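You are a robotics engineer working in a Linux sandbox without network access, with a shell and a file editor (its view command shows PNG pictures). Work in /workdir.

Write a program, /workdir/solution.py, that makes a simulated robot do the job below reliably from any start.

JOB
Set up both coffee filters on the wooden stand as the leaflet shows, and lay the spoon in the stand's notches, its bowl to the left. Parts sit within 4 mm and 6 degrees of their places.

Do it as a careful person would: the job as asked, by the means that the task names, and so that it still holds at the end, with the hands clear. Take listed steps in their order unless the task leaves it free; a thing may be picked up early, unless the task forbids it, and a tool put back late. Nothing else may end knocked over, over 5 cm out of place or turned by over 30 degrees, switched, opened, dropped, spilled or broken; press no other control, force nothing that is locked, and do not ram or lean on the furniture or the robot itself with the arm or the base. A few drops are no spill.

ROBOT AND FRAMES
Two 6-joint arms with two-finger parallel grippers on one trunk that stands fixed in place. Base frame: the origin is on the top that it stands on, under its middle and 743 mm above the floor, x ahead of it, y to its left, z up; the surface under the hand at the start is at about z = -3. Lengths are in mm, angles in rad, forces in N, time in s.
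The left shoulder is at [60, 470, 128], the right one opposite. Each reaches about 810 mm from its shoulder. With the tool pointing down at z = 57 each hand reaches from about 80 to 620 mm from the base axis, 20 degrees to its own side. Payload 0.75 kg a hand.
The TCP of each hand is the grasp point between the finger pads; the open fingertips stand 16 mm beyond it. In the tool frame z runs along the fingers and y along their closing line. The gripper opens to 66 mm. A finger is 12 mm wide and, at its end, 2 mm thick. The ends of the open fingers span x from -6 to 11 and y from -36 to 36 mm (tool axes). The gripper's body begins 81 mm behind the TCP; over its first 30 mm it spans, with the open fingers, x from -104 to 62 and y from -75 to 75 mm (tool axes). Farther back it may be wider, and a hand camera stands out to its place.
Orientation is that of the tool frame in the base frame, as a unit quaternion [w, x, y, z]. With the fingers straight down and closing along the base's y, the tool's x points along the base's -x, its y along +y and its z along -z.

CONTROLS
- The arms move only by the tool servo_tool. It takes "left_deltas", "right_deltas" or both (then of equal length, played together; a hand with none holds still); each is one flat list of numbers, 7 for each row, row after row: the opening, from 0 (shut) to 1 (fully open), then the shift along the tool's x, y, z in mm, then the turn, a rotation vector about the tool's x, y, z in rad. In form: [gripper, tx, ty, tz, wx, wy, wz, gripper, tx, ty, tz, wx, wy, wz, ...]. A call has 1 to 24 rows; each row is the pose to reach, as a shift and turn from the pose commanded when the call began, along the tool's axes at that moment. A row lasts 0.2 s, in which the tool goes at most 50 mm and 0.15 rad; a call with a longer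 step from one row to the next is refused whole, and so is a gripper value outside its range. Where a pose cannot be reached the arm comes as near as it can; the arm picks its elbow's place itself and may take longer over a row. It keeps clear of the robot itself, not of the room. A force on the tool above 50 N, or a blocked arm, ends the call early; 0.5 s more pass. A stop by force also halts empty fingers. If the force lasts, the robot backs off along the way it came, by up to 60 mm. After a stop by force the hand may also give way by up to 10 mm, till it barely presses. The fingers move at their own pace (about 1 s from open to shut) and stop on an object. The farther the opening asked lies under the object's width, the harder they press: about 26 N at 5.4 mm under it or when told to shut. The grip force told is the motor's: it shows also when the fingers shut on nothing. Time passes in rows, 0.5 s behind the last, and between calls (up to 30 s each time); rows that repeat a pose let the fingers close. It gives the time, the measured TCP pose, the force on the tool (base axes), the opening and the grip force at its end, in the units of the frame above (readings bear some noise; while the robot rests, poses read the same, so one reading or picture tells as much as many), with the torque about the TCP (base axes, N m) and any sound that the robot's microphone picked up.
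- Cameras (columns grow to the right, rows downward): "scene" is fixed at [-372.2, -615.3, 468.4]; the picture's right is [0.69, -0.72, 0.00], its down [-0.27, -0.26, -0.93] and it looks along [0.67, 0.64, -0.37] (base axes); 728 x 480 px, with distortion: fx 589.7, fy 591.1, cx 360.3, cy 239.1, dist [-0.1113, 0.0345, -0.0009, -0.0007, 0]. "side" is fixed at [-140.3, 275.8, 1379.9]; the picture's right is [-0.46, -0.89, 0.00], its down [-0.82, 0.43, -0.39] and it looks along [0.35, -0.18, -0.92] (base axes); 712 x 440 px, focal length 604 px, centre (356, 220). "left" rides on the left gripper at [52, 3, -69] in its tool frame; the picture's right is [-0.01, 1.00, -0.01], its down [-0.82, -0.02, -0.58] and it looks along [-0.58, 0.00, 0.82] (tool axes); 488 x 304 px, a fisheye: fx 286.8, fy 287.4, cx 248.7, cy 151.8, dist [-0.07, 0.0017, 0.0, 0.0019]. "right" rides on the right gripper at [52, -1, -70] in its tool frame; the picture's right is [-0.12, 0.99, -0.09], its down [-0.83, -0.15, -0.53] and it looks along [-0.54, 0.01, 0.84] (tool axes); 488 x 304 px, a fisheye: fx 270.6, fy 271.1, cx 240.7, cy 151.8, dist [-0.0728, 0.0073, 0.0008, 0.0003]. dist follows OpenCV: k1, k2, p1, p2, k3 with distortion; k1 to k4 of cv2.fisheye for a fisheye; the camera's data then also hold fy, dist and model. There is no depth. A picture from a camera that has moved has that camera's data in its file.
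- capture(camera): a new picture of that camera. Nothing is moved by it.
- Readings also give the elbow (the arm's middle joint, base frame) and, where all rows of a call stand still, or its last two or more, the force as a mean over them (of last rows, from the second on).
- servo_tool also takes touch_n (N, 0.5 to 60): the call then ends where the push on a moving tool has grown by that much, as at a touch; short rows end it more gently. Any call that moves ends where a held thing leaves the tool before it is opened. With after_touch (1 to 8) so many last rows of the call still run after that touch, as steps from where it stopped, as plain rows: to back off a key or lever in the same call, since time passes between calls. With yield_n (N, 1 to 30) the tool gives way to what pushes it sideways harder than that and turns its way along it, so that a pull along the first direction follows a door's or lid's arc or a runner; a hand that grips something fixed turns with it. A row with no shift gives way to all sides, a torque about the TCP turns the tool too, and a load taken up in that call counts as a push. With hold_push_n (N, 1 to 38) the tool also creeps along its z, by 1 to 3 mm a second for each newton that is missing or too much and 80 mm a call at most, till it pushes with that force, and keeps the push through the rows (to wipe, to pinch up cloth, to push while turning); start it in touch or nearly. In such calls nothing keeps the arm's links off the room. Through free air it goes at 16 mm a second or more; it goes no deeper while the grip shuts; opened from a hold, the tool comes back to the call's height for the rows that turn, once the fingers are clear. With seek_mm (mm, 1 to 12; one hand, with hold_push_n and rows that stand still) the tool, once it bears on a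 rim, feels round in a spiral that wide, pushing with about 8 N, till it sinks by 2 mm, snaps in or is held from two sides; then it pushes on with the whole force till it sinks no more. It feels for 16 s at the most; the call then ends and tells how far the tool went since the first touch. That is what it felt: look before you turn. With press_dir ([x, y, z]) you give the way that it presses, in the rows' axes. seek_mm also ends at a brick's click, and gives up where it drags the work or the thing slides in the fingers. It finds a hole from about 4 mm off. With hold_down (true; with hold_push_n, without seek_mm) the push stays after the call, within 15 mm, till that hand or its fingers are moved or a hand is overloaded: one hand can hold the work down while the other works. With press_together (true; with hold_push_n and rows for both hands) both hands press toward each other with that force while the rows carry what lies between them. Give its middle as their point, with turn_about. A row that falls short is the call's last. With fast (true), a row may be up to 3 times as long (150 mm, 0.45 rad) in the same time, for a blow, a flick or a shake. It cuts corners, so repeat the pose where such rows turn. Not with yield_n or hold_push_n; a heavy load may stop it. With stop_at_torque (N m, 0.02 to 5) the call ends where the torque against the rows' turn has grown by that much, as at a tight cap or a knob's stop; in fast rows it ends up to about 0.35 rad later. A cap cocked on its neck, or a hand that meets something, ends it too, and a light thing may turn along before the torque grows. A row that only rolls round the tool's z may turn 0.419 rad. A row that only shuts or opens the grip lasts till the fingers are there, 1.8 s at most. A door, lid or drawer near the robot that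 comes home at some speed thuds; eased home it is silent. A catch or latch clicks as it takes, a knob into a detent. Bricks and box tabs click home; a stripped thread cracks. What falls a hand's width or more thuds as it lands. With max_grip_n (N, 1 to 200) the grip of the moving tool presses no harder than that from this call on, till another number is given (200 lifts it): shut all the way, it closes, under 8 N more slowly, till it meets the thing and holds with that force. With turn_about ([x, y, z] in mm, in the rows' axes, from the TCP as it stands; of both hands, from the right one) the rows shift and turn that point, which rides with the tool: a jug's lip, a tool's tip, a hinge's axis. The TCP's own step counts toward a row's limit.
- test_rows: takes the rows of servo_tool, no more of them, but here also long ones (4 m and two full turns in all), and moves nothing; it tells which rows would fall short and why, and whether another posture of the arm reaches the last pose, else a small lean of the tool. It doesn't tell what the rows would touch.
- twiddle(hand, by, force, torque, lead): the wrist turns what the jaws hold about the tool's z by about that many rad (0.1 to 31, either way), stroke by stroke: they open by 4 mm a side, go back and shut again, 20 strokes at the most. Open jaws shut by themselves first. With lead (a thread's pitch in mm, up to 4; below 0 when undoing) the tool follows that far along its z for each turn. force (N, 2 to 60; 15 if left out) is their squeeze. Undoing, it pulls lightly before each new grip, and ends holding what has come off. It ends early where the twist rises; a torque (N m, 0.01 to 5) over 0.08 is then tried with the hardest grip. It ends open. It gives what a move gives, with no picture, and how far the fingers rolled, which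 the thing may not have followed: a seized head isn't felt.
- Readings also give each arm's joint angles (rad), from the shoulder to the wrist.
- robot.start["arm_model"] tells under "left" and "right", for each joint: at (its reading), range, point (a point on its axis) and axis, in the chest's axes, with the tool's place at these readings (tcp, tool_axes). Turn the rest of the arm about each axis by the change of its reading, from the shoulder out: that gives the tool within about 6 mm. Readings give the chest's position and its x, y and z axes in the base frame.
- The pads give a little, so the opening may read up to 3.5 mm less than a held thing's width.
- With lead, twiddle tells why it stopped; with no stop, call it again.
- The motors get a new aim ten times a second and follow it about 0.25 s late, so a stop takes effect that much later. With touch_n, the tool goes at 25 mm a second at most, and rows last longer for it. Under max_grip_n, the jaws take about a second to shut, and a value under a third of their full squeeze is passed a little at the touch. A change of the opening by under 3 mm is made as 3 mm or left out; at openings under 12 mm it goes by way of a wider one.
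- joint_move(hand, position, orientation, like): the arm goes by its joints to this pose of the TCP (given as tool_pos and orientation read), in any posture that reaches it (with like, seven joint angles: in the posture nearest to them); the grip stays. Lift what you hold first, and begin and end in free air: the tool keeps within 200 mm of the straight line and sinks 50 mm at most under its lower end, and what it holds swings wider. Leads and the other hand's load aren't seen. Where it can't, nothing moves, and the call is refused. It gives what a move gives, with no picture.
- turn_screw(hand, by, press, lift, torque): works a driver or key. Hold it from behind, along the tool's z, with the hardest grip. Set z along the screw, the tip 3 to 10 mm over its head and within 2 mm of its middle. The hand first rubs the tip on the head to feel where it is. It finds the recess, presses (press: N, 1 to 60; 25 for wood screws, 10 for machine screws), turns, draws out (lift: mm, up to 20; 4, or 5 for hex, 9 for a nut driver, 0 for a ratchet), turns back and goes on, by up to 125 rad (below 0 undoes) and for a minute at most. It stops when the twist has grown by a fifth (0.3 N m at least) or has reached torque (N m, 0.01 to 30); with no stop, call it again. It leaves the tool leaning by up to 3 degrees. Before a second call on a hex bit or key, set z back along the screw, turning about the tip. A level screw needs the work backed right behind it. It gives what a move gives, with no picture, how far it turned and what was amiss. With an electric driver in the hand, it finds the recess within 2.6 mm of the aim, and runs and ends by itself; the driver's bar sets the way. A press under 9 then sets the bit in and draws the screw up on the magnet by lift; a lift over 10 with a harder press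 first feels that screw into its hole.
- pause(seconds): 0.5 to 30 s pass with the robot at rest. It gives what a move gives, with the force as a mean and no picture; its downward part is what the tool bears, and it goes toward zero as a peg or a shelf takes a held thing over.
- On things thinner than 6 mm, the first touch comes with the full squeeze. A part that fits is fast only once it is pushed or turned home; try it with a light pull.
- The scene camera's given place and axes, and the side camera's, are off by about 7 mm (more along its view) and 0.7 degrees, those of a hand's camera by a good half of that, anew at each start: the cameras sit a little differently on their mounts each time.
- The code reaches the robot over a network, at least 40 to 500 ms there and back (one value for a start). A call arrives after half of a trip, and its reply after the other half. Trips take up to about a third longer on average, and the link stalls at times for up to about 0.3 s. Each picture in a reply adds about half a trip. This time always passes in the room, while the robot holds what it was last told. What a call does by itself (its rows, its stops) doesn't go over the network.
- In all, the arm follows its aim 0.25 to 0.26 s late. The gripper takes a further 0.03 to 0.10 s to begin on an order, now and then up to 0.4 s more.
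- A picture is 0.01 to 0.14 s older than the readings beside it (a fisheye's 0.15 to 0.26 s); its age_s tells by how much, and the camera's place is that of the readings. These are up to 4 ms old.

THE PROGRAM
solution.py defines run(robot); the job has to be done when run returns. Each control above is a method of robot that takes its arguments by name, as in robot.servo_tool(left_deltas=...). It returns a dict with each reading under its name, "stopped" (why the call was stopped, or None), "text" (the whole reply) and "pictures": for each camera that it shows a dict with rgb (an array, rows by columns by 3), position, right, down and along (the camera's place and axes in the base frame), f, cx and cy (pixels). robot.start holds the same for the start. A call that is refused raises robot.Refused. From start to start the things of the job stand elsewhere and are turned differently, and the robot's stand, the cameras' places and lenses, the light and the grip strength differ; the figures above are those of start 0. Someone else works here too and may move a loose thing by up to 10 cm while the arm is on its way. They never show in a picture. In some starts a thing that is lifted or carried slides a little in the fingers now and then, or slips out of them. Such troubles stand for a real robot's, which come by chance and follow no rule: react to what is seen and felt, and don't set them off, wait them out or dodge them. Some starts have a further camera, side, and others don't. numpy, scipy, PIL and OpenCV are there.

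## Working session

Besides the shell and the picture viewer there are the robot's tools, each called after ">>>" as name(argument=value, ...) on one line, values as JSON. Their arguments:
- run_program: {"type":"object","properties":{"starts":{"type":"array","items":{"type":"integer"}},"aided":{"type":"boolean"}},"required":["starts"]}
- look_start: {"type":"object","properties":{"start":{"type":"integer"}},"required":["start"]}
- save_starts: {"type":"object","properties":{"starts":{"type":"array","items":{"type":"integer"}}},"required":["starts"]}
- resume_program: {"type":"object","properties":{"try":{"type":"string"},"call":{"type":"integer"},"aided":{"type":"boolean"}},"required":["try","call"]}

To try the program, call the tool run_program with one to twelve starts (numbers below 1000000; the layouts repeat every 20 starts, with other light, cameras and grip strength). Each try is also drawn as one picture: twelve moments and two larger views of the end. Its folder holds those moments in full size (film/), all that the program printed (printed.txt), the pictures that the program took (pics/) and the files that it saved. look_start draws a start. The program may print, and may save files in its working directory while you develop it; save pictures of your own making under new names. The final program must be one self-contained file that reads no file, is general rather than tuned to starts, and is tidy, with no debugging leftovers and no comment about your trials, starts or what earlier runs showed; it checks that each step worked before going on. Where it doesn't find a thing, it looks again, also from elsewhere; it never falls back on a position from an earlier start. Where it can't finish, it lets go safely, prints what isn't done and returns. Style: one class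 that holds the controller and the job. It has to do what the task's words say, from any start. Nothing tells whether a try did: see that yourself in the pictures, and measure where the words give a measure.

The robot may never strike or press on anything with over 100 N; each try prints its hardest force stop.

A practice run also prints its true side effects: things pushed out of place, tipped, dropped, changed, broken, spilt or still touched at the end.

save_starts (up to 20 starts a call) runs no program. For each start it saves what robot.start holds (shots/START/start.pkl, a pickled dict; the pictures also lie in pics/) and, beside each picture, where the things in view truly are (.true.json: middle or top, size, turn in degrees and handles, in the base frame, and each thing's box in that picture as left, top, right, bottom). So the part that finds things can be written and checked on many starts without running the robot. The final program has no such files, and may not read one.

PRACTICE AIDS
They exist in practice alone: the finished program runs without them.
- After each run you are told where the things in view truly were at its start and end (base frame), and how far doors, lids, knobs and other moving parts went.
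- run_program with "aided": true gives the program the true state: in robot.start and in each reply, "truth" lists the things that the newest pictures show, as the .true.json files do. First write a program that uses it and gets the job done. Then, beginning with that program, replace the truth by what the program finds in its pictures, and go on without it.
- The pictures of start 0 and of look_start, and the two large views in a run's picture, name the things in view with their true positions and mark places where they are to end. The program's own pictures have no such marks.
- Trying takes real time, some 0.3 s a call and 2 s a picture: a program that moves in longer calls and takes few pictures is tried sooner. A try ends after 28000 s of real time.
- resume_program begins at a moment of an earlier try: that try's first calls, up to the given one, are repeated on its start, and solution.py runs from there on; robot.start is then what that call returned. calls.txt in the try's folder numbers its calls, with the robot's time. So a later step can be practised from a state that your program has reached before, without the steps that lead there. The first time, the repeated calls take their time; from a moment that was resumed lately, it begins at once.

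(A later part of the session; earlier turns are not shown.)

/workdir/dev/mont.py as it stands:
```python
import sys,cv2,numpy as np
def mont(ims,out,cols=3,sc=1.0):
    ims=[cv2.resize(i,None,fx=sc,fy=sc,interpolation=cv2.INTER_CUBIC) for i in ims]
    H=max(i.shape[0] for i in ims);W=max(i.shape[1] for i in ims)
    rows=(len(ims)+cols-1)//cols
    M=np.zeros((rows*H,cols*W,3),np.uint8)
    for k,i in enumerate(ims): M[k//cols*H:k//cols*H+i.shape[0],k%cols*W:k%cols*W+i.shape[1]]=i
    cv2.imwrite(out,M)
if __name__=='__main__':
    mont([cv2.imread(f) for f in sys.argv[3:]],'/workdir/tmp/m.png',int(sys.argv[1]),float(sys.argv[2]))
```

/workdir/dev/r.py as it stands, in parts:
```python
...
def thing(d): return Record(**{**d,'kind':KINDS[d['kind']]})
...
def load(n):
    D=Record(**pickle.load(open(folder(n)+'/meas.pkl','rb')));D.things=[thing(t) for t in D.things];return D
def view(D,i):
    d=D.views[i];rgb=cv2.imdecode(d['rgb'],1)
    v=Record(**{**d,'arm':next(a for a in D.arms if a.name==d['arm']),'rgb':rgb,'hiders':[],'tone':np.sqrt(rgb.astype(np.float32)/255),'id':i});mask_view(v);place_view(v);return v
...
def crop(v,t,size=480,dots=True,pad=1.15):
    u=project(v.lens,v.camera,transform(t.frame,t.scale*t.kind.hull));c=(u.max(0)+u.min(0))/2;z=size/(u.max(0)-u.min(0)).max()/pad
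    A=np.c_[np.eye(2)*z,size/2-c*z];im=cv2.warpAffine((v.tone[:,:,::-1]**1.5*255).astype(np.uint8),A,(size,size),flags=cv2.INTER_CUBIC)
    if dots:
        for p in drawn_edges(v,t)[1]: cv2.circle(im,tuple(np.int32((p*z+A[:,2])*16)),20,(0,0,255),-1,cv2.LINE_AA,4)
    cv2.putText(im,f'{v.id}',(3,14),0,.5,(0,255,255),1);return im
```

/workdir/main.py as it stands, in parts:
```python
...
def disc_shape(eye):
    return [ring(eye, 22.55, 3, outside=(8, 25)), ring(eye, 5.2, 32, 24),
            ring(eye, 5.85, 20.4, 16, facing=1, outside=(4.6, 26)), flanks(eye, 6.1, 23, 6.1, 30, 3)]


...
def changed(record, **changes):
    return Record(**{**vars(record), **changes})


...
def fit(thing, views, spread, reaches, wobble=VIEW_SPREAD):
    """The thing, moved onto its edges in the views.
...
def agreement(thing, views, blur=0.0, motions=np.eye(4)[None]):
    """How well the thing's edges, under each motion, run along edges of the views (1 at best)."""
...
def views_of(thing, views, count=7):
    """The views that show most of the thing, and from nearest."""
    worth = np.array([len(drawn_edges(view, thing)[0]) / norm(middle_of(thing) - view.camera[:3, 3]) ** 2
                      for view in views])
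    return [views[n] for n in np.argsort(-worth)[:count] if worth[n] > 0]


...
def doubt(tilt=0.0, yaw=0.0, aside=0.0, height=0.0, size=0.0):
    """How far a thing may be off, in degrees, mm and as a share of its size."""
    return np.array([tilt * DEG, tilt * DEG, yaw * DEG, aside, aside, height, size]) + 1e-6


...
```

```bash
cd /workdir && cat src/70_ctl.py
```

```text
class CoffeeSetter:
    """The controller of both arms and the job. A step that fails raises RuntimeError."""

    def __init__(self, robot):
        self.robot = robot
        self.arms = [make_arm(robot.start, name) for name in ("left", "right")]
        self.fixtures = [Record(kind=TRUNK, frame=np.eye(4), scale=1.0)] + [
            Record(kind=SHOULDER, frame=pose(shift=arm.points[1] * (X + Y)), scale=1.0) for arm in self.arms]
        self.stand, self.parts, self.stacks, self.overview = None, [], ([], [], []), []
        self.leeway = LEEWAY[0]

    # ------------------------------------------------------------ moving

    def send(self, arm, steps, **options):
        """Shift the joints' command by each row of steps; tell whether all were played."""
        before, done = arm.joints, np.zeros(6)
        for first in range(0, len(steps), 20):
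            chunk = steps[first:first + 20]
            deltas = inv(forward(arm, before + arm.lead + done)[0]) @ forward(arm, before + arm.lead + chunk)[0]
            rows = np.c_[np.full(len(chunk), arm.opening / FULL_OPENING), deltas[:, :3, 3], turn_of(deltas)]
            reply = self.robot.servo_tool(**{arm.name + "_deltas": rows.ravel().tolist()}, **options)
            arm.joints = backward(arm, read_tool(reply, arm.name),
                                  np.array(reply[arm.name + "_joint angles"])[MOVING_JOINTS])[0]
            arm.width, done = reply[arm.name + "_gripper_width"], chunk[-1]
            if reply["stopped"]:
                arm.lead = np.zeros(6)
                return False
        arm.lead = np.clip(arm.lead + done - (arm.joints - before), -JOINT_PLAY, JOINT_PLAY)
        return True

    def follow(self, arm, path):
        """Run along joint waypoints, leading each joint by its friction."""
        lead, steps = arm.lead, [np.zeros(6)]
        for previous, joints in zip([arm.joints, *path], path):
            lead = np.clip(lead + 3 * (joints - previous), -JOINT_PLAY, JOINT_PLAY)
            steps.append(joints - arm.joints + lead - arm.lead)
        finished = self.send(arm, np.array(steps[1:] + steps[-1:]))
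        if finished:
            arm.lead = lead
        return finished

    def travel(self, arm, goal):
        """Move through free air to a tool pose."""
        points, arm.parked = hand_points(max(arm.width, arm.opening)), False
        if arm.load:
            points = np.r_[points, transform(inv(arm.hold), arm.load.scale * arm.load.kind.hull)]
        for _ in range(3):
            legs = plan_route(arm, goal, points, self.things(arm.load))
            if self.follow(arm, np.vstack([timed(arm, leg, 25 if arm.load else 40) for leg in legs])):
                return
            if arm.load:
                self.check_hold(arm)
        raise RuntimeError(f"the {arm.name} arm is held up")

    def nudge(self, arm, step, point, aside):
        """Play a small step of the joints, while the wrist takes a point of the tool part of the way aside."""
        tool, jacobian = forward(arm, arm.joints + arm.errors[:6])
        levers = jacobian[3:, 3:5] + np.cross(jacobian[:3, 3:5].T, tool[:3, :3] @ point).T
        wrist = np.linalg.solve(levers[:2], 0.7 * aside / max(1, norm(aside) / 1.5))
        return self.send(arm, np.tile(step + np.r_[0, 0, 0, wrist, 0], (2, 1)))

    def creep(self, arm, point, target, within=0.6):
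        """Bring a point of the tool to the target, in steps so small that friction cannot throw it off."""
        stalls, left = 0, -np.inf
        for count in range(45):
            error = target - place_of(arm, point)
            rise = 0 if -1.5 < error[2] < 3 else np.clip(error[2], -2.5, 2.5)
            pressing = rise < 0 and error[2] < left + 0.5 and arm.lead[1] >= JOINT_PLAY[1]
            stalls, left = (stalls + 1) * pressing, error[2]
            if stalls > min(abs(left), 6) or (not rise and norm(error[:2]) < within + 0.015 * count):
                break
            jacobian = forward(arm, arm.joints + arm.errors[:6])[1]
            step = np.linalg.solve(jacobian, np.r_[0, 0, 0, rise * Z])
            step /= max(1, abs(jacobian[5, 2:] @ step[2:]) / 2.5)
            if not self.nudge(arm, step, point, error[:2]) and arm.load:
                return False
        return norm(error / (2, 2, 5)) < 1

    def land(self, arm, point, place):
        """Lower a point of the tool onto the place by the shoulder alone, while it is on course."""
        lowest, stalls = np.inf, 0
        for count in range(40):
            here = place_of(arm, point)
            height = here[2] - place[2]
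            if height < lowest - 0.7:
                lowest, stalls = height, 0
            if height < 1.2 or stalls > min(height, 6):
                return
            aside = (gate(arm, place, height) - here)[:2]
            on_course = norm(aside) < 0.7 + 0.03 * count
            stalls += int(on_course and arm.lead[1] >= JOINT_PLAY[1])
            if not self.nudge(arm, swing(arm, -2.5 * on_course), point, aside):
                return

    def lift(self, arm, rise):
        """Go straight up; by the shoulder alone where that comes to the same."""
        top = moved(tool_at(arm, arm.joints), rise * Z)
        for _ in range(3):
            tool = tool_at(arm, arm.joints)
            if top[2, 3] - tool[2, 3] < 8:
                return
            if abs(unit(tool[:3, 3] - arm.points[1])[2]) < 0.17:
                leg = np.linspace(arm.joints, arm.joints + swing(arm, top[2, 3] - tool[2, 3]), 25)
            else:
                leg = sweep(arm, tool, top)
            self.follow(arm, timed(arm, leg, 5))

    def grip(self, arm, opening, force=18):
        arm.opening = opening
        self.send(arm, np.zeros((3, 6)), max_grip_n=force)

    def station(self, arm, angle, distance, height, twist, pitch):
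        mirror = -arm.side * DEG
        return from_polar(arm, [angle * mirror, distance, height, twist * mirror, 0, pitch * DEG])

    def make_way(self, working=None):
        """Park the arms, but for the working one."""
        for arm in self.arms:
            if arm is not working and not arm.parked:
                rest = to_polar(arm, self.station(arm, *PARKING))
                if arm.load:
                    rest[3:] = to_polar(arm, tool_at(arm, arm.joints))[3:]
                self.travel(arm, from_polar(arm, rest))
                arm.parked = True

    # ------------------------------------------------------------ seeing

    def things(self, without=None):
        return [thing for thing in [self.stand] + self.parts + self.fixtures if thing and thing is not without]

    def look(self, arm):
        self.send(arm, np.zeros((3, 6)))
        arm.view = make_view(arm, self.robot.capture(camera=arm.name)["pictures"][arm.name])
        return arm.view

    def look_from(self, arm, tool):
        self.make_way(arm)
        arm.opening = FULL_OPENING
        self.travel(arm, tool)
        return self.look(arm)

    def look_at(self, arm, thing, like=None, unlike=()):
        like = tool_at(arm, arm.joints) if like is None else like
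        return self.look_from(arm, viewpoint(arm, thing, self.things(thing), like, unlike))

    def look_over(self, earlier, twist=0.0):
        """New views from where earlier ones were taken, as far as the way is free."""
        views = []
        for view in sorted((view for view in earlier if not view.arm.load), key=lambda view: view.arm.parked):
            with suppress(RuntimeError):
                views.append(self.look_from(view.arm, view.tool @ pose(twist * Z)))
        return views

    def measure(self, thing, views, spread):
        """The thing as the views show it, behind the things that may hide it."""
        hiders = [other for other in [self.stand] + self.parts if other is not thing and other.kind is not GLASS]
        views = [changed(view, hiders=hiders) for view in views]
        near = pin_down([thing], views, spread)
        if near.likeness > 0.8:
            return near
        far = pin_down(tilts(thing, 15) if thing.kind.round else [thing], views, 2 * spread)
        return far if far.likeness > near.likeness + 0.2 else near

    def inspect(self, thing):
        """The thing as two close looks from the nearer free arm show it."""
        arm = min((arm for arm in self.arms if not arm.load),
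                  key=lambda arm: norm(middle_of(thing) - arm.points[1]) + 100 * arm.parked)
        views = [self.look_at(arm, thing)]
        views.append(self.look_at(arm, thing, unlike=views))
        return self.measure(thing, views, doubt(0, 3, 4, 1) if thing.kind is STAND else doubt(3, 3, 2, 2))

    def survey(self):
        """Photograph the table, calibrate the arms and find the things."""
        for arm in self.arms:
            drawn_in = to_polar(arm, tool_at(arm, arm.joints))
            drawn_in[1:3] = PARKING[1:3]
            self.travel(arm, from_polar(arm, drawn_in))
        for arm in self.arms:
            views = [self.look_from(arm, self.station(arm, *station)) for station in SURVEY]
            fit_mount(arm, views)
            self.overview += views
        points = calibrate(self.arms, self.overview)
        self.locate_stand(find_stand(self.overview))
        leaflet = find_leaflet(self.overview, points, self.stand)
        room = pose(bearing(leaflet.frame[:3, 0]) * Z, leaflet.frame[:3, 3])
        self.fixtures += [leaflet, Record(kind=ROOM, frame=room, scale=1.0)]
        self.locate_parts(self.overview)
        self.fixtures += [changed(part, kind=SPOON_REST) for part in self.parts if part.kind is SPOON]

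    def locate_stand(self, seen):
        """Take the stand to be where it was seen, or else look for it; what is set up goes with it."""
        if seen.likeness < LIKE:
            seen = find_stand(self.look_over(self.overview, 0.3))
        if seen.likeness < FAINT:
            raise RuntimeError("the stand is not to be seen")
        self.stand = self.stand or seen
        motion = seen.frame @ inv(self.stand.frame)
        for thing in chain([self.stand], *self.stacks):
            thing.frame = motion @ thing.frame

    def locate_parts(self, views):
        """Find the missing parts in the views, or else on their seats or in new views."""
        self.parts += find_parts(self.missing(), views, self.stand, self.parts, self.fixtures, LIKE)
        for sort, side in self.due():
            if self.stacks[side] and sort in self.missing():
                seen = self.inspect(Record(kind=sort, frame=self.seat(sort, side), scale=self.stand.scale))
                self.parts += [seen] * bool(seen.likeness > LIKE)
        for twist, least in ((0.3, 0.65), (-0.3, 0.55)):
            if self.missing():
                views = self.look_over(self.overview, twist)
                self.parts += find_parts(self.missing(), views, self.stand, self.parts, self.fixtures, least)

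    def missing(self):
        return [sort for sort in STACK + [SPOON]
                for _ in range(1 + sort.round - sum(part.kind is sort for part in self.parts))]

    def lose(self, thing):
        """Look round for a thing that is not where it should be, and end the step."""
        self.parts = [part for part in self.parts if part is not thing]
        if thing is not self.stand:
            fallen = changed(thing, frame=pose(shift=thing.frame[:3, 3] * (X + Y)))
            self.locate_parts(self.look_over(views_of(fallen, self.overview, 5)))
        raise RuntimeError(f"the {thing.kind.name} was not where it should be")

    def confirm(self, thing, views):
        """Make sure that a thing is still where it was, and sharpen its place."""
        seen = self.measure(thing, views, doubt(3 if thing.kind.round else 0.7 * (thing.kind is SPOON), 3, 3, 1))
        if agreement(seen, views[-1:])[0] < FAINT * thing.kind.clarity:
            self.lose(thing)
        thing.frame = seen.frame

    def check_hold(self, arm):
        """See how the load lies in the fingers."""
        load, view = arm.load, self.look(arm)
        load.frame = view.tool @ inv(arm.hold)
        seen = self.measure(load, [view], doubt(3, 3, 2, 2))
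        if seen.likeness < FAINT if load.kind is PLATE else arm.width < load.kind.width / 2:
            self.let_go(arm, load)
            self.lose(load)
        if seen.likeness > FAINT and load.kind is not SPOON:  # too little of the spoon shows
            load.frame, arm.hold = seen.frame, inv(seen.frame) @ view.tool

    def check_stand(self, view, stack):
        """Have the free arm look at the stand, unless the view shows it or the stack in its place."""
        for thing in [self.stand] + stack:
            seen = self.measure(thing, [view], doubt(0, 1, 3, 0.3))
            if seen.likeness > FAINT and norm(middle_of(seen) - middle_of(thing)) < 2:
                return
        self.locate_stand(self.inspect(self.stand))

    # ------------------------------------------------------------ handling

    def pick(self, arm, thing, hold):
        """Take the thing and lift it."""
        views = [self.look_at(arm, thing, thing.frame @ hold)]
        self.confirm(thing, views)
        arm.opening = open_width(thing)
        self.travel(arm, moved(thing.frame @ hold, (grip_depth(thing) + HOVER) * Z))
        self.confirm(thing, views + [self.look(arm)])
        target = transform(thing.frame @ hold, FINGERTIP[None])[0]
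        if all(self.creep(arm, FINGERTIP, target + height * Z, 0.8) for height in (grip_depth(thing) + 5, 0.5)):
            self.grip(arm, 0, 40 if thing.kind is STAND else 18)
        if abs(arm.width + 0.5 - thing.scale * thing.kind.width) > 4:
            self.let_go(arm, thing)
            raise RuntimeError(f"the fingers missed the {thing.kind.name}")
        tool = tool_at(arm, arm.joints)
        arm.load, arm.origin = thing, thing.frame
        arm.hold = inv(squared(thing, tool) if thing.kind is SPOON else thing.frame) @ tool
        self.lift(arm, 25)
        self.check_hold(arm)

    def hover(self, arm, seat, height):
        """Hold the load level over the seat; give the pose in which it is to come down."""
        load = arm.load
        for _ in range(3):
            (goal,), (cost,) = place_options(arm, load, arm.hold[None], seat, self.things(load), -2.5)
            if np.isinf(cost):
                raise RuntimeError(f"the {load.kind.name} cannot be set down as it is held")
            off = inv(moved(goal, height * Z)) @ tool_at(arm, arm.joints) @ inv(arm.hold)
            if norm(off[:3, 3] / (4, 4, 14)) < 1 and norm(turn_of(off) / (2.5, 2.5, 4)) < DEG:
                break
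            self.make_way(arm)
            self.travel(arm, moved(goal @ arm.hold, height * Z))
            self.check_hold(arm)
        return goal

    def lower(self, arm, seat):
        """Bring the load down on the seat as far as it goes; give its pose on the seat."""
        load, sink = arm.load, arm.load.kind.sink
        goal = self.hover(arm, seat, sink + HOVER)
        foot, place = inv(arm.hold)[:3, 3], goal[:3, 3]
        if all(self.creep(arm, foot, gate(arm, place, depth + 6)) for depth in sorted({sink, min(sink, 10)})[::-1]):
            self.land(arm, foot, place)
        load.frame = tool_at(arm, arm.joints) @ inv(arm.hold)
        if load.kind is not DISC:  # the cup hides it
            self.check_hold(arm)
        return inv(goal) @ load.frame

    def place(self, arm, seat):
        """Set the load down in the middle of the seat."""
        load, sink = arm.load, arm.load.kind.sink
        highest = 10 if load.kind in (DISC, SPOON) else 4.2  # these two may slide in the fingers unseen
        for leeway in (1.6, 2.0, 2.5, 3.0):
            off = self.lower(arm, seat)
            if norm(off[:2, 3]) < leeway and off[2, 3] < highest and tilt_of(off) < 7 * DEG:
                return self.let_go(arm, load)
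            self.lift(arm, sink + HOVER)
        raise RuntimeError(f"the {load.kind.name} does not go down into its seat")

    def let_go(self, arm, thing):
        """Stop pressing, open the fingers and draw them up off the thing."""
        self.send(arm, np.tile(-(JOINT_PLAY / 2 + arm.lead) * SHOULDER_JOINT, (2, 1)))
        arm.load = None
        self.grip(arm, release_width(thing))
        self.lift(arm, grip_depth(thing) + 24)

    # ------------------------------------------------------------ the job

    def open_steps(self):
        """What is left to do, in the leaflet's order, as a sort of part and its stack."""
        steps = [*product(STACK, (0, 1)), (SPOON, 2)]
        return [(sort, side) for sort, side in steps if all(part.kind is not sort for part in self.stacks[side])]

    def due(self):
        steps = self.open_steps()
        return [(sort, side) for sort, side in steps if sort is steps[0][0]]

    def seat(self, sort, side):
        """Where a part belongs: in the notches, or on the stack over a recess."""
        if sort is SPOON:
            return self.stand.frame @ pose(shift=self.stand.scale * NOTCHES)
        height = sort.rests + sum(part.kind.rests for part in self.stacks[side])
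        return self.stand.frame @ pose(shift=self.stand.scale * (RECESSES[side] + height * Z))

    def aim(self, sort, side):
        """The seat, shifted toward the part beneath as far as it takes to go in."""
        seat = self.seat(sort, side)
        for part in [part for part in self.stacks[side] if part.kind is not DISC][-1:]:
            aside = (middle_of(part) - seat[:3, 3]) * (X + Y)
            seat = moved(seat, aside - unit(aside) * min(norm(aside) / 2, 0.8))
        return seat

    def face_stand(self):
        """Turn the stand round, so that its notches are in front as on the leaflet."""
        move = plan_move(self.arms, self.stand, self.stand.frame @ pose(np.pi * Z), self.things(self.stand))
        self.pick(move.arm, self.stand, move.hold)
        self.hover(move.arm, move.seat, 100)
        self.place(move.arm, move.seat)
        self.stand.frame = move.seat
        self.locate_stand(self.inspect(self.stand))

    def next_move(self):
        """The best way to set up one more part, leaving a good way for its twin."""
        sort = self.due()[0][0]
        loose = [part for part in self.parts
                 if part.kind is sort and all(part is not other for other in chain(*self.stacks))]
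        pairings = [[changed(plan_move(self.arms, part, self.seat(sort, side), self.things(part), self.leeway), side=side)
                     for part, (_, side) in zip(loose, order)] for order in permutations(self.due())]
        moves = min(pairings, key=lambda moves: sum(min(move.cost, 1000) for move in moves))
        if not any(np.isfinite(move.cost) for move in moves):
            raise RuntimeError(f"no {sort.name} can be brought to its place")
        return min(moves, key=lambda move: move.cost)

    def set_up(self, move):
        """Bring a part to its seat."""
        arm, part = move.arm, move.part
        if arm:
            self.pick(arm, part, move.hold)
            self.hover(arm, self.aim(part.kind, move.side), part.kind.sink + HOVER)
            self.check_stand(arm.view, self.stacks[move.side])
            self.place(arm, self.aim(part.kind, move.side))
            part.frame = self.aim(part.kind, move.side)
        self.verify(part, move.side, self.leeway)

    def verify(self, part, side, leeway):
        """Count a part as set up if it is seen to sit on its seat."""
        seen = self.inspect(part)
        if seen.likeness < FAINT:
            self.lose(part)
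        part.frame = seen.frame
        if not sits(part, self.seat(part.kind, side), leeway):
            raise RuntimeError(f"the {part.kind.name} does not sit right")
        self.stacks[side].append(part)

    def put_back(self):
        """Set down what a hand holds where it was taken."""
        for arm in self.arms:
            if arm.load:
                self.lower(arm, arm.origin)
                arm.load.frame = arm.origin
                self.let_go(arm, arm.load)

    def review(self):
        """See that the stand and the top of each stack are still as they were left."""
        self.locate_stand(self.inspect(self.stand))
        for side, stack in enumerate(self.stacks):
            inside = [stack.pop()] if stack and stack[-1].kind is DISC else []
            if stack:
                self.verify(stack.pop(), side, LEEWAY[1])
            stack += inside

    def work(self):
        """Go on with the job from wherever it stands."""
        self.put_back()
        if all(thing.kind is not ROOM for thing in self.fixtures):
            self.survey()
        self.review()
        if self.stand.frame[0, 1] < 0 and not any(self.stacks):
            self.face_stand()
        while self.due():
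            self.set_up(self.next_move())
        self.review()

    def run(self):
        """Do the job, taking it up anew after each trouble, and leave the hands empty and clear."""
        for stage, attempts in ((self.work, 14), (self.put_back, 2), (self.make_way, 2)):
            for _ in range(attempts):
                try:
                    stage()
                    break
                except (RuntimeError, ValueError, self.robot.Refused) as trouble:
                    print(f"Trouble: {trouble}.")
                    self.leeway = min(self.leeway + 0.15, LEEWAY[1])
                    if isinstance(trouble, ValueError): raise  #DEV
        for sort, side in self.open_steps():
            print(f"Not done: the {sort.name} {('on the left', 'on the right', 'in the notches')[side]}.")


def run(robot):
    CoffeeSetter(robot).run()
```

```bash
cd /workdir && cat dev/log.py dev/sc.py lg; cat dev/rad.py dev/fnd.py dev/r.py
```

```text
# ---- dev hook: logs to log.txt, measurements to meas.pkl
import pickle, time, traceback
np.set_printoptions(precision=1, suppress=True, linewidth=170)
_L=[];_M=[];_S=dict(calls=0,clock=0,truth=None,pics=0,last=None);_T=[]
def _log(*a): _L.append(f"{_S['calls']:4d} "+' '.join(str(x) for x in a))
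def _thing(t): return dict(kind=t.kind.name,frame=t.frame.copy(),scale=t.scale,likeness=getattr(t,'likeness',None))
class _Robot:
    def __init__(s,r): s.r=r; s.start=r.start; s.Refused=r.Refused
    def capture(s,camera):
        r=s.r.capture(camera=camera);_S['calls']+=1;_S['pics']+=1;_S['truth']=r.get('truth');return r
    def servo_tool(s,**k):
        r=s.r.servo_tool(**k);_S['calls']+=1;_S['clock']=r['clock'];_S['last']=r
        n='left' if 'left_deltas' in k else 'right'
        _T.append((_S['calls'],n,len(k[n+'_deltas'])//7,r[n+'_tool_pos'],r[n+'_joint angles'],r[n+'_ft_force'],r[n+'_gripper_width'],r[n+'_grip_force']))
        if r['stopped']: _log('  STOP',r['stopped'],r[n+'_ft_force'],r[n+'_gripper_width'])
        for key in r:
            if 'sound' in key or 'heard' in key: _log('  SOUND',key,r[key])
        return r
def _wrap(name,after=None,before=None):
    f=getattr(CoffeeSetter,name,None)
    if f is None: return
    def g(self,*a,**k):
        n=_S['calls'];b=before(self,*a,**k) if before else None
        try: r=f(self,*a,**k)
        except RuntimeError as e:
            if not hasattr(e,'seen'): e.seen=1;_log('  FAIL',name,e)
            raise
        if after: after(self,r,_S['calls']-n,b,*a,**k)
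        return r
    setattr(CoffeeSetter,name,g)
_V=[]
def _a_look(self,v,n,b,arm):
    v.id=len(_V);v.call=_S['calls'];v.truth=_S['truth'];_V.append(Record(view=v if not self.stand else changed(v,tone=None,field=None,free=None)))
def _a_meas(self,r,n,b,thing,views,spread,guesses=None):
    _M.append(dict(prior=_thing(thing),seen=_thing(r),views=[v.id for v in views],spread=spread,held=views[-1].arm.load is thing,others=[_thing(t) for t in [self.stand]+self.parts if t is not thing]))
    _log('  meas',thing.kind.name,[v.id for v in views],f"like {r.likeness:.2f} d",middle_of(r)-middle_of(thing),f"tilt {tilt_of(thing.frame)/DEG:.1f}>{tilt_of(r.frame)/DEG:.1f}")
_wrap('look',_a_look);_wrap('measure',_a_meas)
_wrap('creep',lambda self,r,n,b,arm,point,target,*a,**k:_log('  creep' if r else '  creepFAIL',n,'from',b,'to',target-transform(tool_at(arm,arm.joints),point[None])[0],f'j3 {arm.joints[2]/DEG:.0f}'),
      lambda self,arm,point,target,*a,**k:target-transform(tool_at(arm,arm.joints),point[None])[0])
_wrap('lift',lambda self,r,n,b,arm,rise:_log(f'  lift {rise:.0f} n{n} went',(tool_at(arm,arm.joints)-b)[:3,3]),lambda self,arm,rise:tool_at(arm,arm.joints))
_wrap('land',lambda self,r,n,b,arm,point,place:_log('  land',n,'off',place_of(arm,point)-place,_S['last'][arm.name+'_ft_force']))
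_wrap('lower',lambda self,r,n,b,arm,seat:_log('  LOWERED',arm.load.kind.name,r[:3,3],f'tilt {tilt_of(r)/DEG:.1f}'))
_wrap('grip',lambda self,r,n,b,arm,o,*a,**k:_log(f'  grip {o:.0f} -> {arm.width}',_S['last'][arm.name+'_grip_force'],(tool_at(arm,arm.joints)-b)[:3,3]),lambda self,arm,*a,**k:tool_at(arm,arm.joints))
_wrap('pick',None,lambda self,arm,part,hold,*a:_log('PICK',part.kind.name,arm.name,part.frame[:3,3],f'tilt {tilt_of(part.frame)/DEG:.0f} polar',to_polar(arm,part.frame@hold)/[DEG,1,1,DEG,DEG,DEG]))
_wrap('place',lambda self,r,n,b,arm,seat,*a:_log('  placed off',b.frame[:3,3]-seat[:3,3],'polar',to_polar(arm,tool_at(arm,arm.joints))/[DEG,1,1,DEG,DEG,DEG]),lambda self,arm,*a:arm.load)
_wrap('set_up',lambda self,r,n,b,m:_log('DONE',m.part.kind.name,(inv(self.stand.frame)@m.part.frame)[:3,3]/self.stand.scale,f'tilt {tilt_of(m.part.frame)/DEG:.1f} calls {n}'))
_wrap('survey',lambda self,r,n,b:_log('SURVEY stand',self.stand.frame[:3,3],f'{bearing(self.stand.frame[:3,0])/DEG:.0f} s {self.stand.scale:.3f} like {self.stand.likeness:.2f}',' '.join(f'{p.kind.name[:2]}{p.likeness:.2f}' for p in self.parts)))
_C=[];_wrap('__init__',lambda self,*a:_C.append(self))
_run=run
def run(robot):
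    t0=time.time()
    try: _run(_Robot(robot))
    except Exception: _log(traceback.format_exc());print(traceback.format_exc()[-200:])
    end=robot.capture(camera='scene').get('truth') if 'truth' in robot.start else None
    print(f"calls {_S['calls']} pics {_S['pics']} clock {_S['clock']:.0f} real {time.time()-t0:.0f} cpu {time.process_time():.0f}")
    open('log.txt','w').write('\n'.join(_L)+'\n');c=_C[0]
    views=[dict(arm=v.arm.name,lens=v.lens,width=v.width,rgb=cv2.imencode('.png',v.rgb)[1],joints=v.joints,call=v.call,truth=v.truth) for v in (w.view for w in _V)]
    pickle.dump(dict(arms=[changed(a,load=None) for a in c.arms],views=views,meas=_M,trace=_T,start=robot.start.get('truth'),end=end,things=[_thing(t) for t in c.things()],
                     mounts=[make_arm(robot.start,a.name).mount for a in c.arms]),open('meas.pkl','wb'))
from r import *
H={'glass':46,'plate':85.5,'cup':113,'press disc':120,'lid':147.5}
def score(T):
    S=next(t for t in T if t['name']==NAME['stand']);s=S['size'][0]/220;F=inv(pose(S['yaw']*DEG*Z,np.array(S['centre'])-12*s*Z));o=[]
    for k in list(H)+['spoon']:
        for t in T:
            if t['name']!=NAME[k]: continue
            p=transform(F,np.array([t['centre']]))[0]
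            g=np.array([-2.5,-47,22.5]) if k=='spoon' else np.r_[RECESSES[int(p[0]>0),:2],H[k]]
            o.append(f"{k.split()[-1][0]}{norm(p-s*g):.1f}"+(f"/t{t['tilt']}" if t.get('tilt') else '')+(f"/y{t['yaw']-S['yaw']:.0f}" if k=='spoon' else ''))
    return f's {s:.2f} '+' '.join(o)
if __name__=='__main__':
  for n in sys.argv[1:]:
    for f in sorted(glob.glob(f'/workdir/runs/{int(n):03d}_*')):
        D=load(n+'_'+f.split('start')[-1]);print(f[14:],score(D.end))
#!/bin/bash
# lg RUN_START from to : compact log
f=$(printf "/workdir/runs/%03d_start%s/log.txt" ${1%_*} ${1#*_}); awk -v a=${2:-0} -v b=${3:-99999} '$1>=a&&$1<=b' $f | sed 's/  */ /g;s/\[ /[/g;s/ \]/]/g;s/press //;s/^ //' | cut -c1-110
from bias import *
R=defaultdict(list)
for n in sys.argv[1:]:
    last=None
    for _,D,k,m,t,B in cases([n],['glass','plate','cup','lid','press disc']):
        st=thing(m['others'][0]);e=centre(thing(m['seen']))
        if m['held']: last=(D.views[m['views'][-1]]['arm'],e,t,m['seen']['frame']);continue
        if last is None: continue
        arm=next(a for a in D.arms if a.name==last[0]);rec=min(transform(st.frame,st.scale*RECESSES),key=lambda p:norm(p-e));Rz=pose(bearing(rec-arm.points[1])*Z)[:3,:3]*[1,arm.side,1]
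        R[m['prior']['kind']].append(np.r_[((last[3][:3,3]-rec)@Rz)[:2],(last[3][:3,2]@Rz)[:1]/DEG,((e-rec)@Rz)[:2],((t-rec)@Rz)[:2]]);last=None
print('held foot r,t, tilt | seen r,t | true r,t')
for k in R: a=np.array(R[k]);print(k,len(a),a.mean(0),a.std(0))
from r import *
for n in sys.argv[1:]:
    D=load(n);V=[view(D,i) for i in range(32)];st=thing(D.meas[0]['prior'] if D.meas[0]['prior']['kind']=='stand' else D.meas[0]['others'][0])
    fx=[t for t in D.things if t.kind.name in('trunk','shoulder','leaflet','table and wall')]
    P=find_parts(STACK*2+[SPOON],V,st,[],fx,LIKE)
    ok=lambda p:any(norm(centre(p)-t['centre'])<18 for t in D.start if t['name']==NAME[p.kind.name])
    print(n,len(P),' '.join(f'{p.kind.name[:2]}{p.likeness:.2f}'+'!'*(not ok(p)) for p in P if p.likeness<.92 or not ok(p)),'| false',' '.join(f'{p.kind.name[:2]}{p.likeness:.2f}' for p in find_parts.info if not ok(p) and p.likeness>.55 and all(p is not q for q in P)))
import sys,pickle,glob,time,json
sys.path.insert(0,'/workdir');sys.path.insert(0,'/workdir/dev')
from main import *
import main
from mont import mont
np.set_printoptions(precision=1,suppress=True,linewidth=170)
KINDS={k.name:k for k in STACK+[SPOON,STAND,LEAFLET,SPOON_REST,ROOM,TRUNK,SHOULDER]}
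NAME={'stand':'wooden coffee stand','glass':'coffee glass','plate':'filter plate','cup':'filter cup','press disc':'coffee press disc','lid':'filter lid','spoon':'coffee spoon'}
CEN={'stand':(0,0,12),'glass':(0,0,36),'plate':(0,0,9.5),'cup':(0,0,28),'press disc':(0,0,16),'lid':(0,0,12.5),'spoon':(-27.5,0,5)}
def centre(t): return transform(t.frame,np.array([CEN[t.kind.name]])*t.scale)[0]
def thing(d): return Record(**{**d,'kind':KINDS[d['kind']]})
def folder(n): return glob.glob(f'/workdir/runs/{int(n):03d}_*')[0] if str(n).isdigit() else '/workdir/runs/'+'{:03d}_start{}'.format(*map(int,n.split('_')))
def load(n):
    D=Record(**pickle.load(open(folder(n)+'/meas.pkl','rb')));D.things=[thing(t) for t in D.things];return D
def view(D,i):
    d=D.views[i];rgb=cv2.imdecode(d['rgb'],1)
    v=Record(**{**d,'arm':next(a for a in D.arms if a.name==d['arm']),'rgb':rgb,'hiders':[],'tone':np.sqrt(rgb.astype(np.float32)/255),'id':i});mask_view(v);place_view(v);return v
def over(v,ts=(),z=2,label=''):
    im=cv2.resize(v.rgb[:,:,::-1],None,fx=z,fy=z,interpolation=cv2.INTER_CUBIC)
    for t,c in zip(ts,[(0,255,0),(0,0,255),(255,0,0)]*9):
        for p in drawn_edges(v,t)[1]: cv2.circle(im,tuple(np.int32(((p+.5)*z-.5)*16)),int(8*z*.8),c,-1,cv2.LINE_AA,4)
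    cv2.putText(im,f'{v.id} {label}',(3,14),0,.5,(0,255,255),1);return im
def meas(D,k):
    m=D.meas[k];hid=[thing(t) for t in m['others'] if t['kind']!='glass']
    return thing(m['prior']),thing(m['seen']),[changed(view(D,i),hiders=hid) for i in m['views']]
if __name__=='__main__':
    # r.py RUN zoom cols view ids...: overlays of the last measurement that ends with each view
    D=load(sys.argv[1]);ims=[]
    for i in map(int,sys.argv[4:]):
        ks=[k for k,m in enumerate(D.meas) if m['views'][-1]==i]
        if ks: p,s,vs=meas(D,ks[-1]);ims.append(over(vs[-1],[s],float(sys.argv[2]),f'{s.likeness:.2f}'))
        else: ims.append(over(view(D,i),[],float(sys.argv[2])))
    mont(ims,'/workdir/tmp/m.png',int(sys.argv[3]))
def crop(v,t,size=480,dots=True,pad=1.15):
    u=project(v.lens,v.camera,transform(t.frame,t.scale*t.kind.hull));c=(u.max(0)+u.min(0))/2;z=size/(u.max(0)-u.min(0)).max()/pad
    A=np.c_[np.eye(2)*z,size/2-c*z];im=cv2.warpAffine((v.tone[:,:,::-1]**1.5*255).astype(np.uint8),A,(size,size),flags=cv2.INTER_CUBIC)
    if dots:
        for p in drawn_edges(v,t)[1]: cv2.circle(im,tuple(np.int32((p*z+A[:,2])*16)),20,(0,0,255),-1,cv2.LINE_AA,4)
    cv2.putText(im,f'{v.id}',(3,14),0,.5,(0,255,255),1);return im
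```

```bash
cd /workdir/dev && cat bias.py && ls ../runs | tail -20 && time python3 rad.py 26_11 26_12 26_14 26_16 26_17 26_18 26_19 26_2
```

```text
from r import *
from collections import defaultdict
def truth_rel(T,kind,near,s):
    S=next((t for t in T if t['name']==NAME['stand']),None)
    if S is None: return None
    F=inv(pose(S['yaw']*DEG*Z,np.array(S['centre'])-12*s*Z))
    P=[transform(F,np.array([t['centre']]))[0] for t in T if t['name']==NAME[kind]]
    return min(P,key=lambda p:norm(p-near)) if P else None
def cases(runs,kinds=None):
    for n in runs:
        D=load(n)
        for k,m in enumerate(D.meas[:110]):
            kind=m['prior']['kind']
            if kind=='stand' or (kinds and kind not in kinds): continue
            st=thing(m['others'][0]);s=thing(m['seen']);e=transform(inv(st.frame),centre(s)[None])[0]
            if norm(e[:2])>75: continue
            v=D.views[m['views'][-1]];t=truth_rel(v['truth'],kind,e,st.scale)
            if t is None or norm(t-e)>15: continue
            arm=next(a for a in D.arms if a.name==v['arm']);tool=tool_at(arm,v['joints'])
            yield n,D,k,m,transform(st.frame,t[None])[0],pose(bearing(-tool[:3,0])*Z)[:3,:3]
if __name__=='__main__':
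    R=defaultdict(list)
    for n,D,k,m,t,B in cases(sys.argv[1:]):
        R[m['prior']['kind'],m['held']].append((centre(thing(m['seen']))-t)@B)
    for k in sorted(R): a=np.array(R[k]);print(k,len(a),'mean',a.mean(0),'sd',a.std(0))
021_start1
021_start3
022_start10
023_start1
023_start10
023_start15
024_start2
024_start3
025_start11
025_start13
025_start6
025_start9
026_start11
026_start12
026_start14
026_start16
026_start17
026_start18
026_start19
026_start2
held foot r,t, tilt | seen r,t | true r,t
glass 33 [-0.3  0.1  0.7 -0.4  0.1 -0.3  0.1] [1.1 1.2 0.8 0.9 0.7 0.8 0.6]
plate 16 [-0.5  0.1  1.1 -0.5  0.1 -0.4  0.2] [0.7 0.6 1.1 0.8 0.8 1.  0.8]
cup 18 [-0.1 -0.3  1.3  0.2 -0.3  0.5 -0.1] [0.9 0.7 0.9 1.1 0.9 1.5 0.9]
press disc 12 [-0.3  0.5  0.4  1.  -0.1  1.1  0. ] [1.3 0.9 1.3 0.9 1.  1.  0.6]
lid 15 [0.  0.  1.6 0.2 0.2 0.4 0.2] [1.2 0.6 1.4 0.9 0.7 1.  1. ]
real	0m0.859s
user	0m0.783s
sys	0m0.230s
```

```bash
cd /workdir/dev && python3 sc.py 25 26; python3 bias.py 26_11 26_12 26_14 26_16 26_17 26_18 26_19 26_2; cd ..; for s in 11 12 14 16 17 18 19 2; do echo == $s; ./lg 26_$s | grep -E "FAIL|STOP|SOUND" | cut -c1-90; done
```

```text
025_start11 s 0.99 g0.5 g1.4 p0.6 p2.3 c1.2 c2.5 d2.1 d3.3 l1.3 l3.3 s5.8/t90/y1
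025_start13 s 1.04 g1.0 g2.0 p1.0 p2.4 c1.8 c2.3 d1.6 d2.4 l0.8 l2.7 s2.4/y0
025_start6 s 1.04 g0.8 g0.8 p1.5 p0.6 c2.3 c1.9 d3.5 d1.1 l1.2 l2.2 s3.3/y0
025_start9 s 0.96 g2.3 g1.0 p2.0 p1.0 c1.1 c1.9 d0.2 d3.2 l1.1 l2.4 s3.5/y0
026_start11 s 0.99 g1.4 g0.9 p1.0 p1.6 c0.9 c2.6 d2.2 d3.0 l1.1 l2.2 s1.0/y0
026_start12 s 1.00 g0.6 g1.3 p0.8 p1.4 c1.2 c2.6 d0.6 d3.5 l1.7 l2.6 s1.2/y-1
026_start14 s 0.99 g2.0 g0.6 p1.0 p1.5 c1.2 c1.2 d0.9 d0.7 l0.4 l0.7 s1.0/y0
026_start16 s 1.07 g0.8 g0.8 p0.6 p2.1 c1.2 c1.7 d0.6 d1.6 l1.1 l1.7 s1.5/y0
026_start17 s 0.98 g1.0 g1.4 p0.7 p1.4 c1.2 c1.6 d1.0 d0.7 l1.0 l1.4 s2.5/y0
026_start18 s 0.92 g1.3 g1.7 p1.4 p1.8 c1.0 c1.5 d2.4 d1.6 l1.3 l1.5 s2.0/y0
026_start19 s 0.95 g0.3 g0.6 p0.9 p1.0 c0.1 c1.9 d0.4 d2.4 l389.4 l1.9 s84.9/y180
026_start2 s 1.07 g2.1 g1.0 p1.4 p0.9 c2.4 c1.4 d2.8 d2.7 l2.4 l1.4 s2.1/y-1
('cup', False) 44 mean [-0.5  0.   0.1] sd [1.2 0.6 0.8]
('cup', True) 42 mean [-0.3  0.2 -0. ] sd [0.7 0.6 0.7]
('glass', False) 37 mean [-0.1  0.1 -0.9] sd [0.5 0.5 0.5]
('glass', True) 33 mean [-0.   0.3 -0.9] sd [0.5 0.5 0.6]
('lid', False) 36 mean [-0.2 -0.2 -0.8] sd [0.8 0.8 0.8]
('lid', True) 34 mean [-0.5  0.4 -1. ] sd [0.7 0.7 0.8]
('plate', False) 42 mean [ 0.6  0.  -1.5] sd [0.9 0.7 0.8]
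('plate', True) 37 mean [ 0.2  0.4 -0.5] sd [0.6 0.6 0.8]
('press disc', False) 20 mean [-0.1  0.2 -0.3] sd [0.6 0.6 0.7]
('press disc', True) 24 mean [-0.7  0.1 -0.4] sd [0.7 0.9 0.9]
('spoon', False) 14 mean [-0.1  0.1 -0.1] sd [0.7 0.4 0.4]
('spoon', True) 16 mean [ 2.6  0.8 -0.9] sd [1.9 0.9 1.1]
== 11
692 FAIL set_up the disc does not sit right
== 12
433 FAIL pick the plate was not where it should be
== 14
253 FAIL pick the plate was not where it should be
== 16
463 FAIL pick the cup was not where it should be
== 17
479 FAIL set_up the cup does not sit right
== 18
390 FAIL pick the fingers missed the cup
440 FAIL pick the cup was not where it should be
== 19
883 FAIL pick the cup was not where it should be
== 2
306 FAIL set_up the glass does not sit right
```

```bash
cd /workdir; grep -c "" runs/02*/log.txt; grep -B4 -A4 "left the tool" runs/02*/log.txt | sed 's/  */ /g' | cut -c1-150
```

```text
runs/020_start0/log.txt:139
runs/021_start0/log.txt:173
runs/021_start1/log.txt:120
runs/021_start3/log.txt:150
runs/023_start1/log.txt:206
runs/023_start10/log.txt:286
runs/023_start15/log.txt:210
runs/025_start11/log.txt:565
runs/025_start13/log.txt:234
runs/025_start6/log.txt:253
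runs/025_start9/log.txt:259
runs/026_start11/log.txt:258
runs/026_start12/log.txt:263
runs/026_start14/log.txt:225
runs/026_start16/log.txt:241
runs/026_start17/log.txt:227
runs/026_start18/log.txt:242
runs/026_start19/log.txt:256
runs/026_start2/log.txt:221
runs/021_start3/log.txt- 262 grip 0 -> 2.6 20.1 [-0.1 -0.1 -0. ]
runs/021_start3/log.txt- 263 heave 20.0 went [ 2.8 1. 17.9] [9.8, 4.1, -4.8]
runs/021_start3/log.txt- 265 meas plate [54] like 0.83 d [-0.8 0.7 1.6] tilt 1.7>1.7
runs/021_start3/log.txt- 265 meas plate [54] like 0.85 d [-0.5 -0.7 1.2] tilt 1.7>3.5
runs/021_start3/log.txt: 266 STOP stopped in row 7 (right hand): the held thing left the tool; the commanded pose is now the measured one [-4.7, -2.7,
runs/021_start3/log.txt- 268 meas plate [55] like 0.00 d [0. 0. 0.] tilt 3.4>3.4
runs/021_start3/log.txt- 268 meas plate [55] like 0.12 d [-4.6 16.4 7.9] tilt 3.4>14.0
runs/021_start3/log.txt- 270 grip 14 -> 14.0 0.0 [ 0.2 -0.4 0.1]
runs/021_start3/log.txt- 271 heave 31.5 went [-1. -1.1 31.6] [14.1, 9.1, 1.6]
--
runs/023_start15/log.txt- 718 creep 16 from [ 1.6 -2.7 -18.8] to [ 0.4 0.3 -1.2] j3 144
runs/023_start15/log.txt- 725 creep 7 from [ 0.4 0.3 -14.9] to [ 0.8 -0.3 -1.3] j3 146
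runs/023_start15/log.txt- 726 grip 0 -> 16.2 14.8 [ 0.3 0.1 -0.3]
runs/023_start15/log.txt- 729 meas lid [97] like 0.87 d [ 1.2 -0.5 -0.9] tilt 0.3>1.5
runs/023_start15/log.txt: 730 STOP stopped in row 7 (left hand): the held thing left the tool; the commanded pose is now the measured one [4.3, -3.3, 
runs/023_start15/log.txt- 732 meas lid [98] like 0.25 d [-0.4 4.8 0.7] tilt 1.6>5.5
runs/023_start15/log.txt- 734 grip 29 -> 29.1 0.0 [ 0.4 0.8 -0.1]
runs/023_start15/log.txt- 735 heave 29.9 went [-2.8 2.3 30. ] [4.0, -3.6, -3.4]
runs/023_start15/log.txt- 757 FAIL place the lid was not where it should be
--
runs/025_start9/log.txt- 644 lift 25 n1 went [ 0.3 0.8 27.9]
runs/025_start9/log.txt- 646 meas press disc [93] like 0.85 d [-0.5 -1.3 0.1] tilt 23.8>23.7
runs/025_start9/log.txt- 651 meas press disc [94] like 0.82 d [-0.1 -0.2 -0. ] tilt 0.9>0.6
runs/025_start9/log.txt- 651 meas stand [94] like 0.33 d [ 1.8 -0.6 -0.7] tilt 0.0>0.0
runs/025_start9/log.txt: 654 STOP stopped in row 17 (right hand): the held thing left the tool; the commanded pose is now the measured one [-4.1, 0.1,
runs/025_start9/log.txt- 654 SOUND heard thud
runs/025_start9/log.txt- 656 meas press disc [95] like 0.41 d [-0.4 -7.9 0.7] tilt 1.9>25.6
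runs/025_start9/log.txt- 658 grip 17 -> 16.9 0.1 [ 0. -0.3 0. ]
runs/025_start9/log.txt- 659 lift 31 n1 went [ 2.2 -0.6 28.9]
```

```bash
cd /workdir && ./mk dev/log.py && cd dev && (python3 fnd.py 25_6 25_9 25_11 25_13 26_11 26_12 > ../tmp/f1.txt & python3 fnd.py 26_14 26_16 26_17 26_18 26_19 26_2 > ../tmp/f2.txt; wait); cat ../tmp/f1.txt ../tmp/f2.txt
```

```text
25_6 11 pr0.92 pl0.86 | false gl0.60 gl0.60 gl0.62 gl0.59
25_9 11 pr0.77 | false pr0.71 gl0.60 gl0.56 gl0.57 gl0.59
25_11 11  | false gl0.65 gl0.60 gl0.59
25_13 11 sp0.87 pr0.85 pl0.85 pl0.76 | false pl0.60 sp0.59 pr0.62 sp0.58 gl0.56 gl0.60
26_11 11 pl0.92 | false gl0.73 gl0.64 gl0.60 gl0.59
26_12 11 sp0.89 pl0.84 | false gl0.63 gl0.62 gl0.57
26_14 11 pr0.82 pr0.77 sp0.76 | false sp0.59 sp0.58 sp0.57 gl0.58 gl0.57 gl0.70
26_16 11 pr0.88 pr0.86 pl0.86 | false pr0.63 gl0.64 gl0.60 gl0.55 gl0.58 gl0.60 gl0.56
26_17 11 pr0.92 pl0.87 gl0.91 | false gl0.96 gl0.68 gl0.60 gl0.61
26_18 11 pr0.91 pl0.89 | false pr0.56 gl0.63 gl0.62 gl0.62 gl0.72
26_19 11 sp0.82 pl0.80 pr0.78 pr0.75 | false sp0.56 sp0.68 pr0.61 sp0.65 gl0.59 gl0.61 gl0.89 gl0.59
26_2 10  | false gl0.61 gl0.56 gl0.58
```

```bash
cd /workdir/dev && cat > dm.py <<'E'
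from r import *
ims=[]
for n in sys.argv[1:]:
    D=load(n);V=[view(D,i) for i in range(32)]
    seen=[]
    for m in D.meas:
        if m['prior']['kind']=='press disc' and not m['held'] and all(norm((m['seen']['frame']-s.frame)[:3,3])>30 for s in seen) and m['seen']['frame'][2,3]<50:
            t=thing(m['seen']);seen.append(t);vs=views_of(t,V);t=fit(t,vs,doubt(2,0,2,2),(2,1.5,1.2))
            row=[]
            for k in range(4):
                tt=changed(t,kind=changed(t.kind,shape=lambda e,k=k:[disc_shape(e)[k]]*8));row.append(agreement(tt,vs)[0])
            print(n,t.frame[:3,3],f'{agreement(t,vs)[0]/.82:.2f}',np.round(row,2).tolist())
            if agreement(t,vs)[0]/.82<.8: ims+=[crop(v,t,240,dots=False,pad=1.4) for v in vs[:4]]
mont(ims[:16],'/workdir/tmp/m.png',4)
E
python3 dm.py 26_2 26_14 26_19 25_9 26_11
```

```text
26_2 [ 209.8 -339.1   -3.4] 1.00 [0.95, 0.57, 0.83, 0.82]
26_2 [177.3 368.6  -3. ] 0.69 [0.58, 0.47, 0.54, 0.84]
26_14 [92.4 92.2  5.5] 0.76 [0.63, 0.56, 0.64, 0.81]
26_14 [  52.8 -105.3   -4.5] 0.83 [0.87, 0.3, 0.74, 0.8]
26_19 [  31.8 -105.8   -6.8] 0.76 [0.76, 0.3, 0.67, 0.83]
26_19 [ 130.9 -107.9    3. ] 0.77 [0.65, 0.49, 0.73, 0.88]
25_9 [310.5 487.5  -5.3] 0.97 [0.87, 0.66, 0.74, 0.81]
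25_9 [ 172.9 -201.2    3.9] 0.76 [0.6, 0.52, 0.83, 0.92]
25_9 [ 236.6 -442.8   -3.1] 0.00 [-0.01, -0.0, 0.04, 0.05]
26_11 [184.   25.    1.6] 0.93 [0.89, 0.57, 0.69, 0.77]
26_11 [159.2 -81.3  -4.5] 0.97 [0.92, 0.55, 0.75, 0.87]
```

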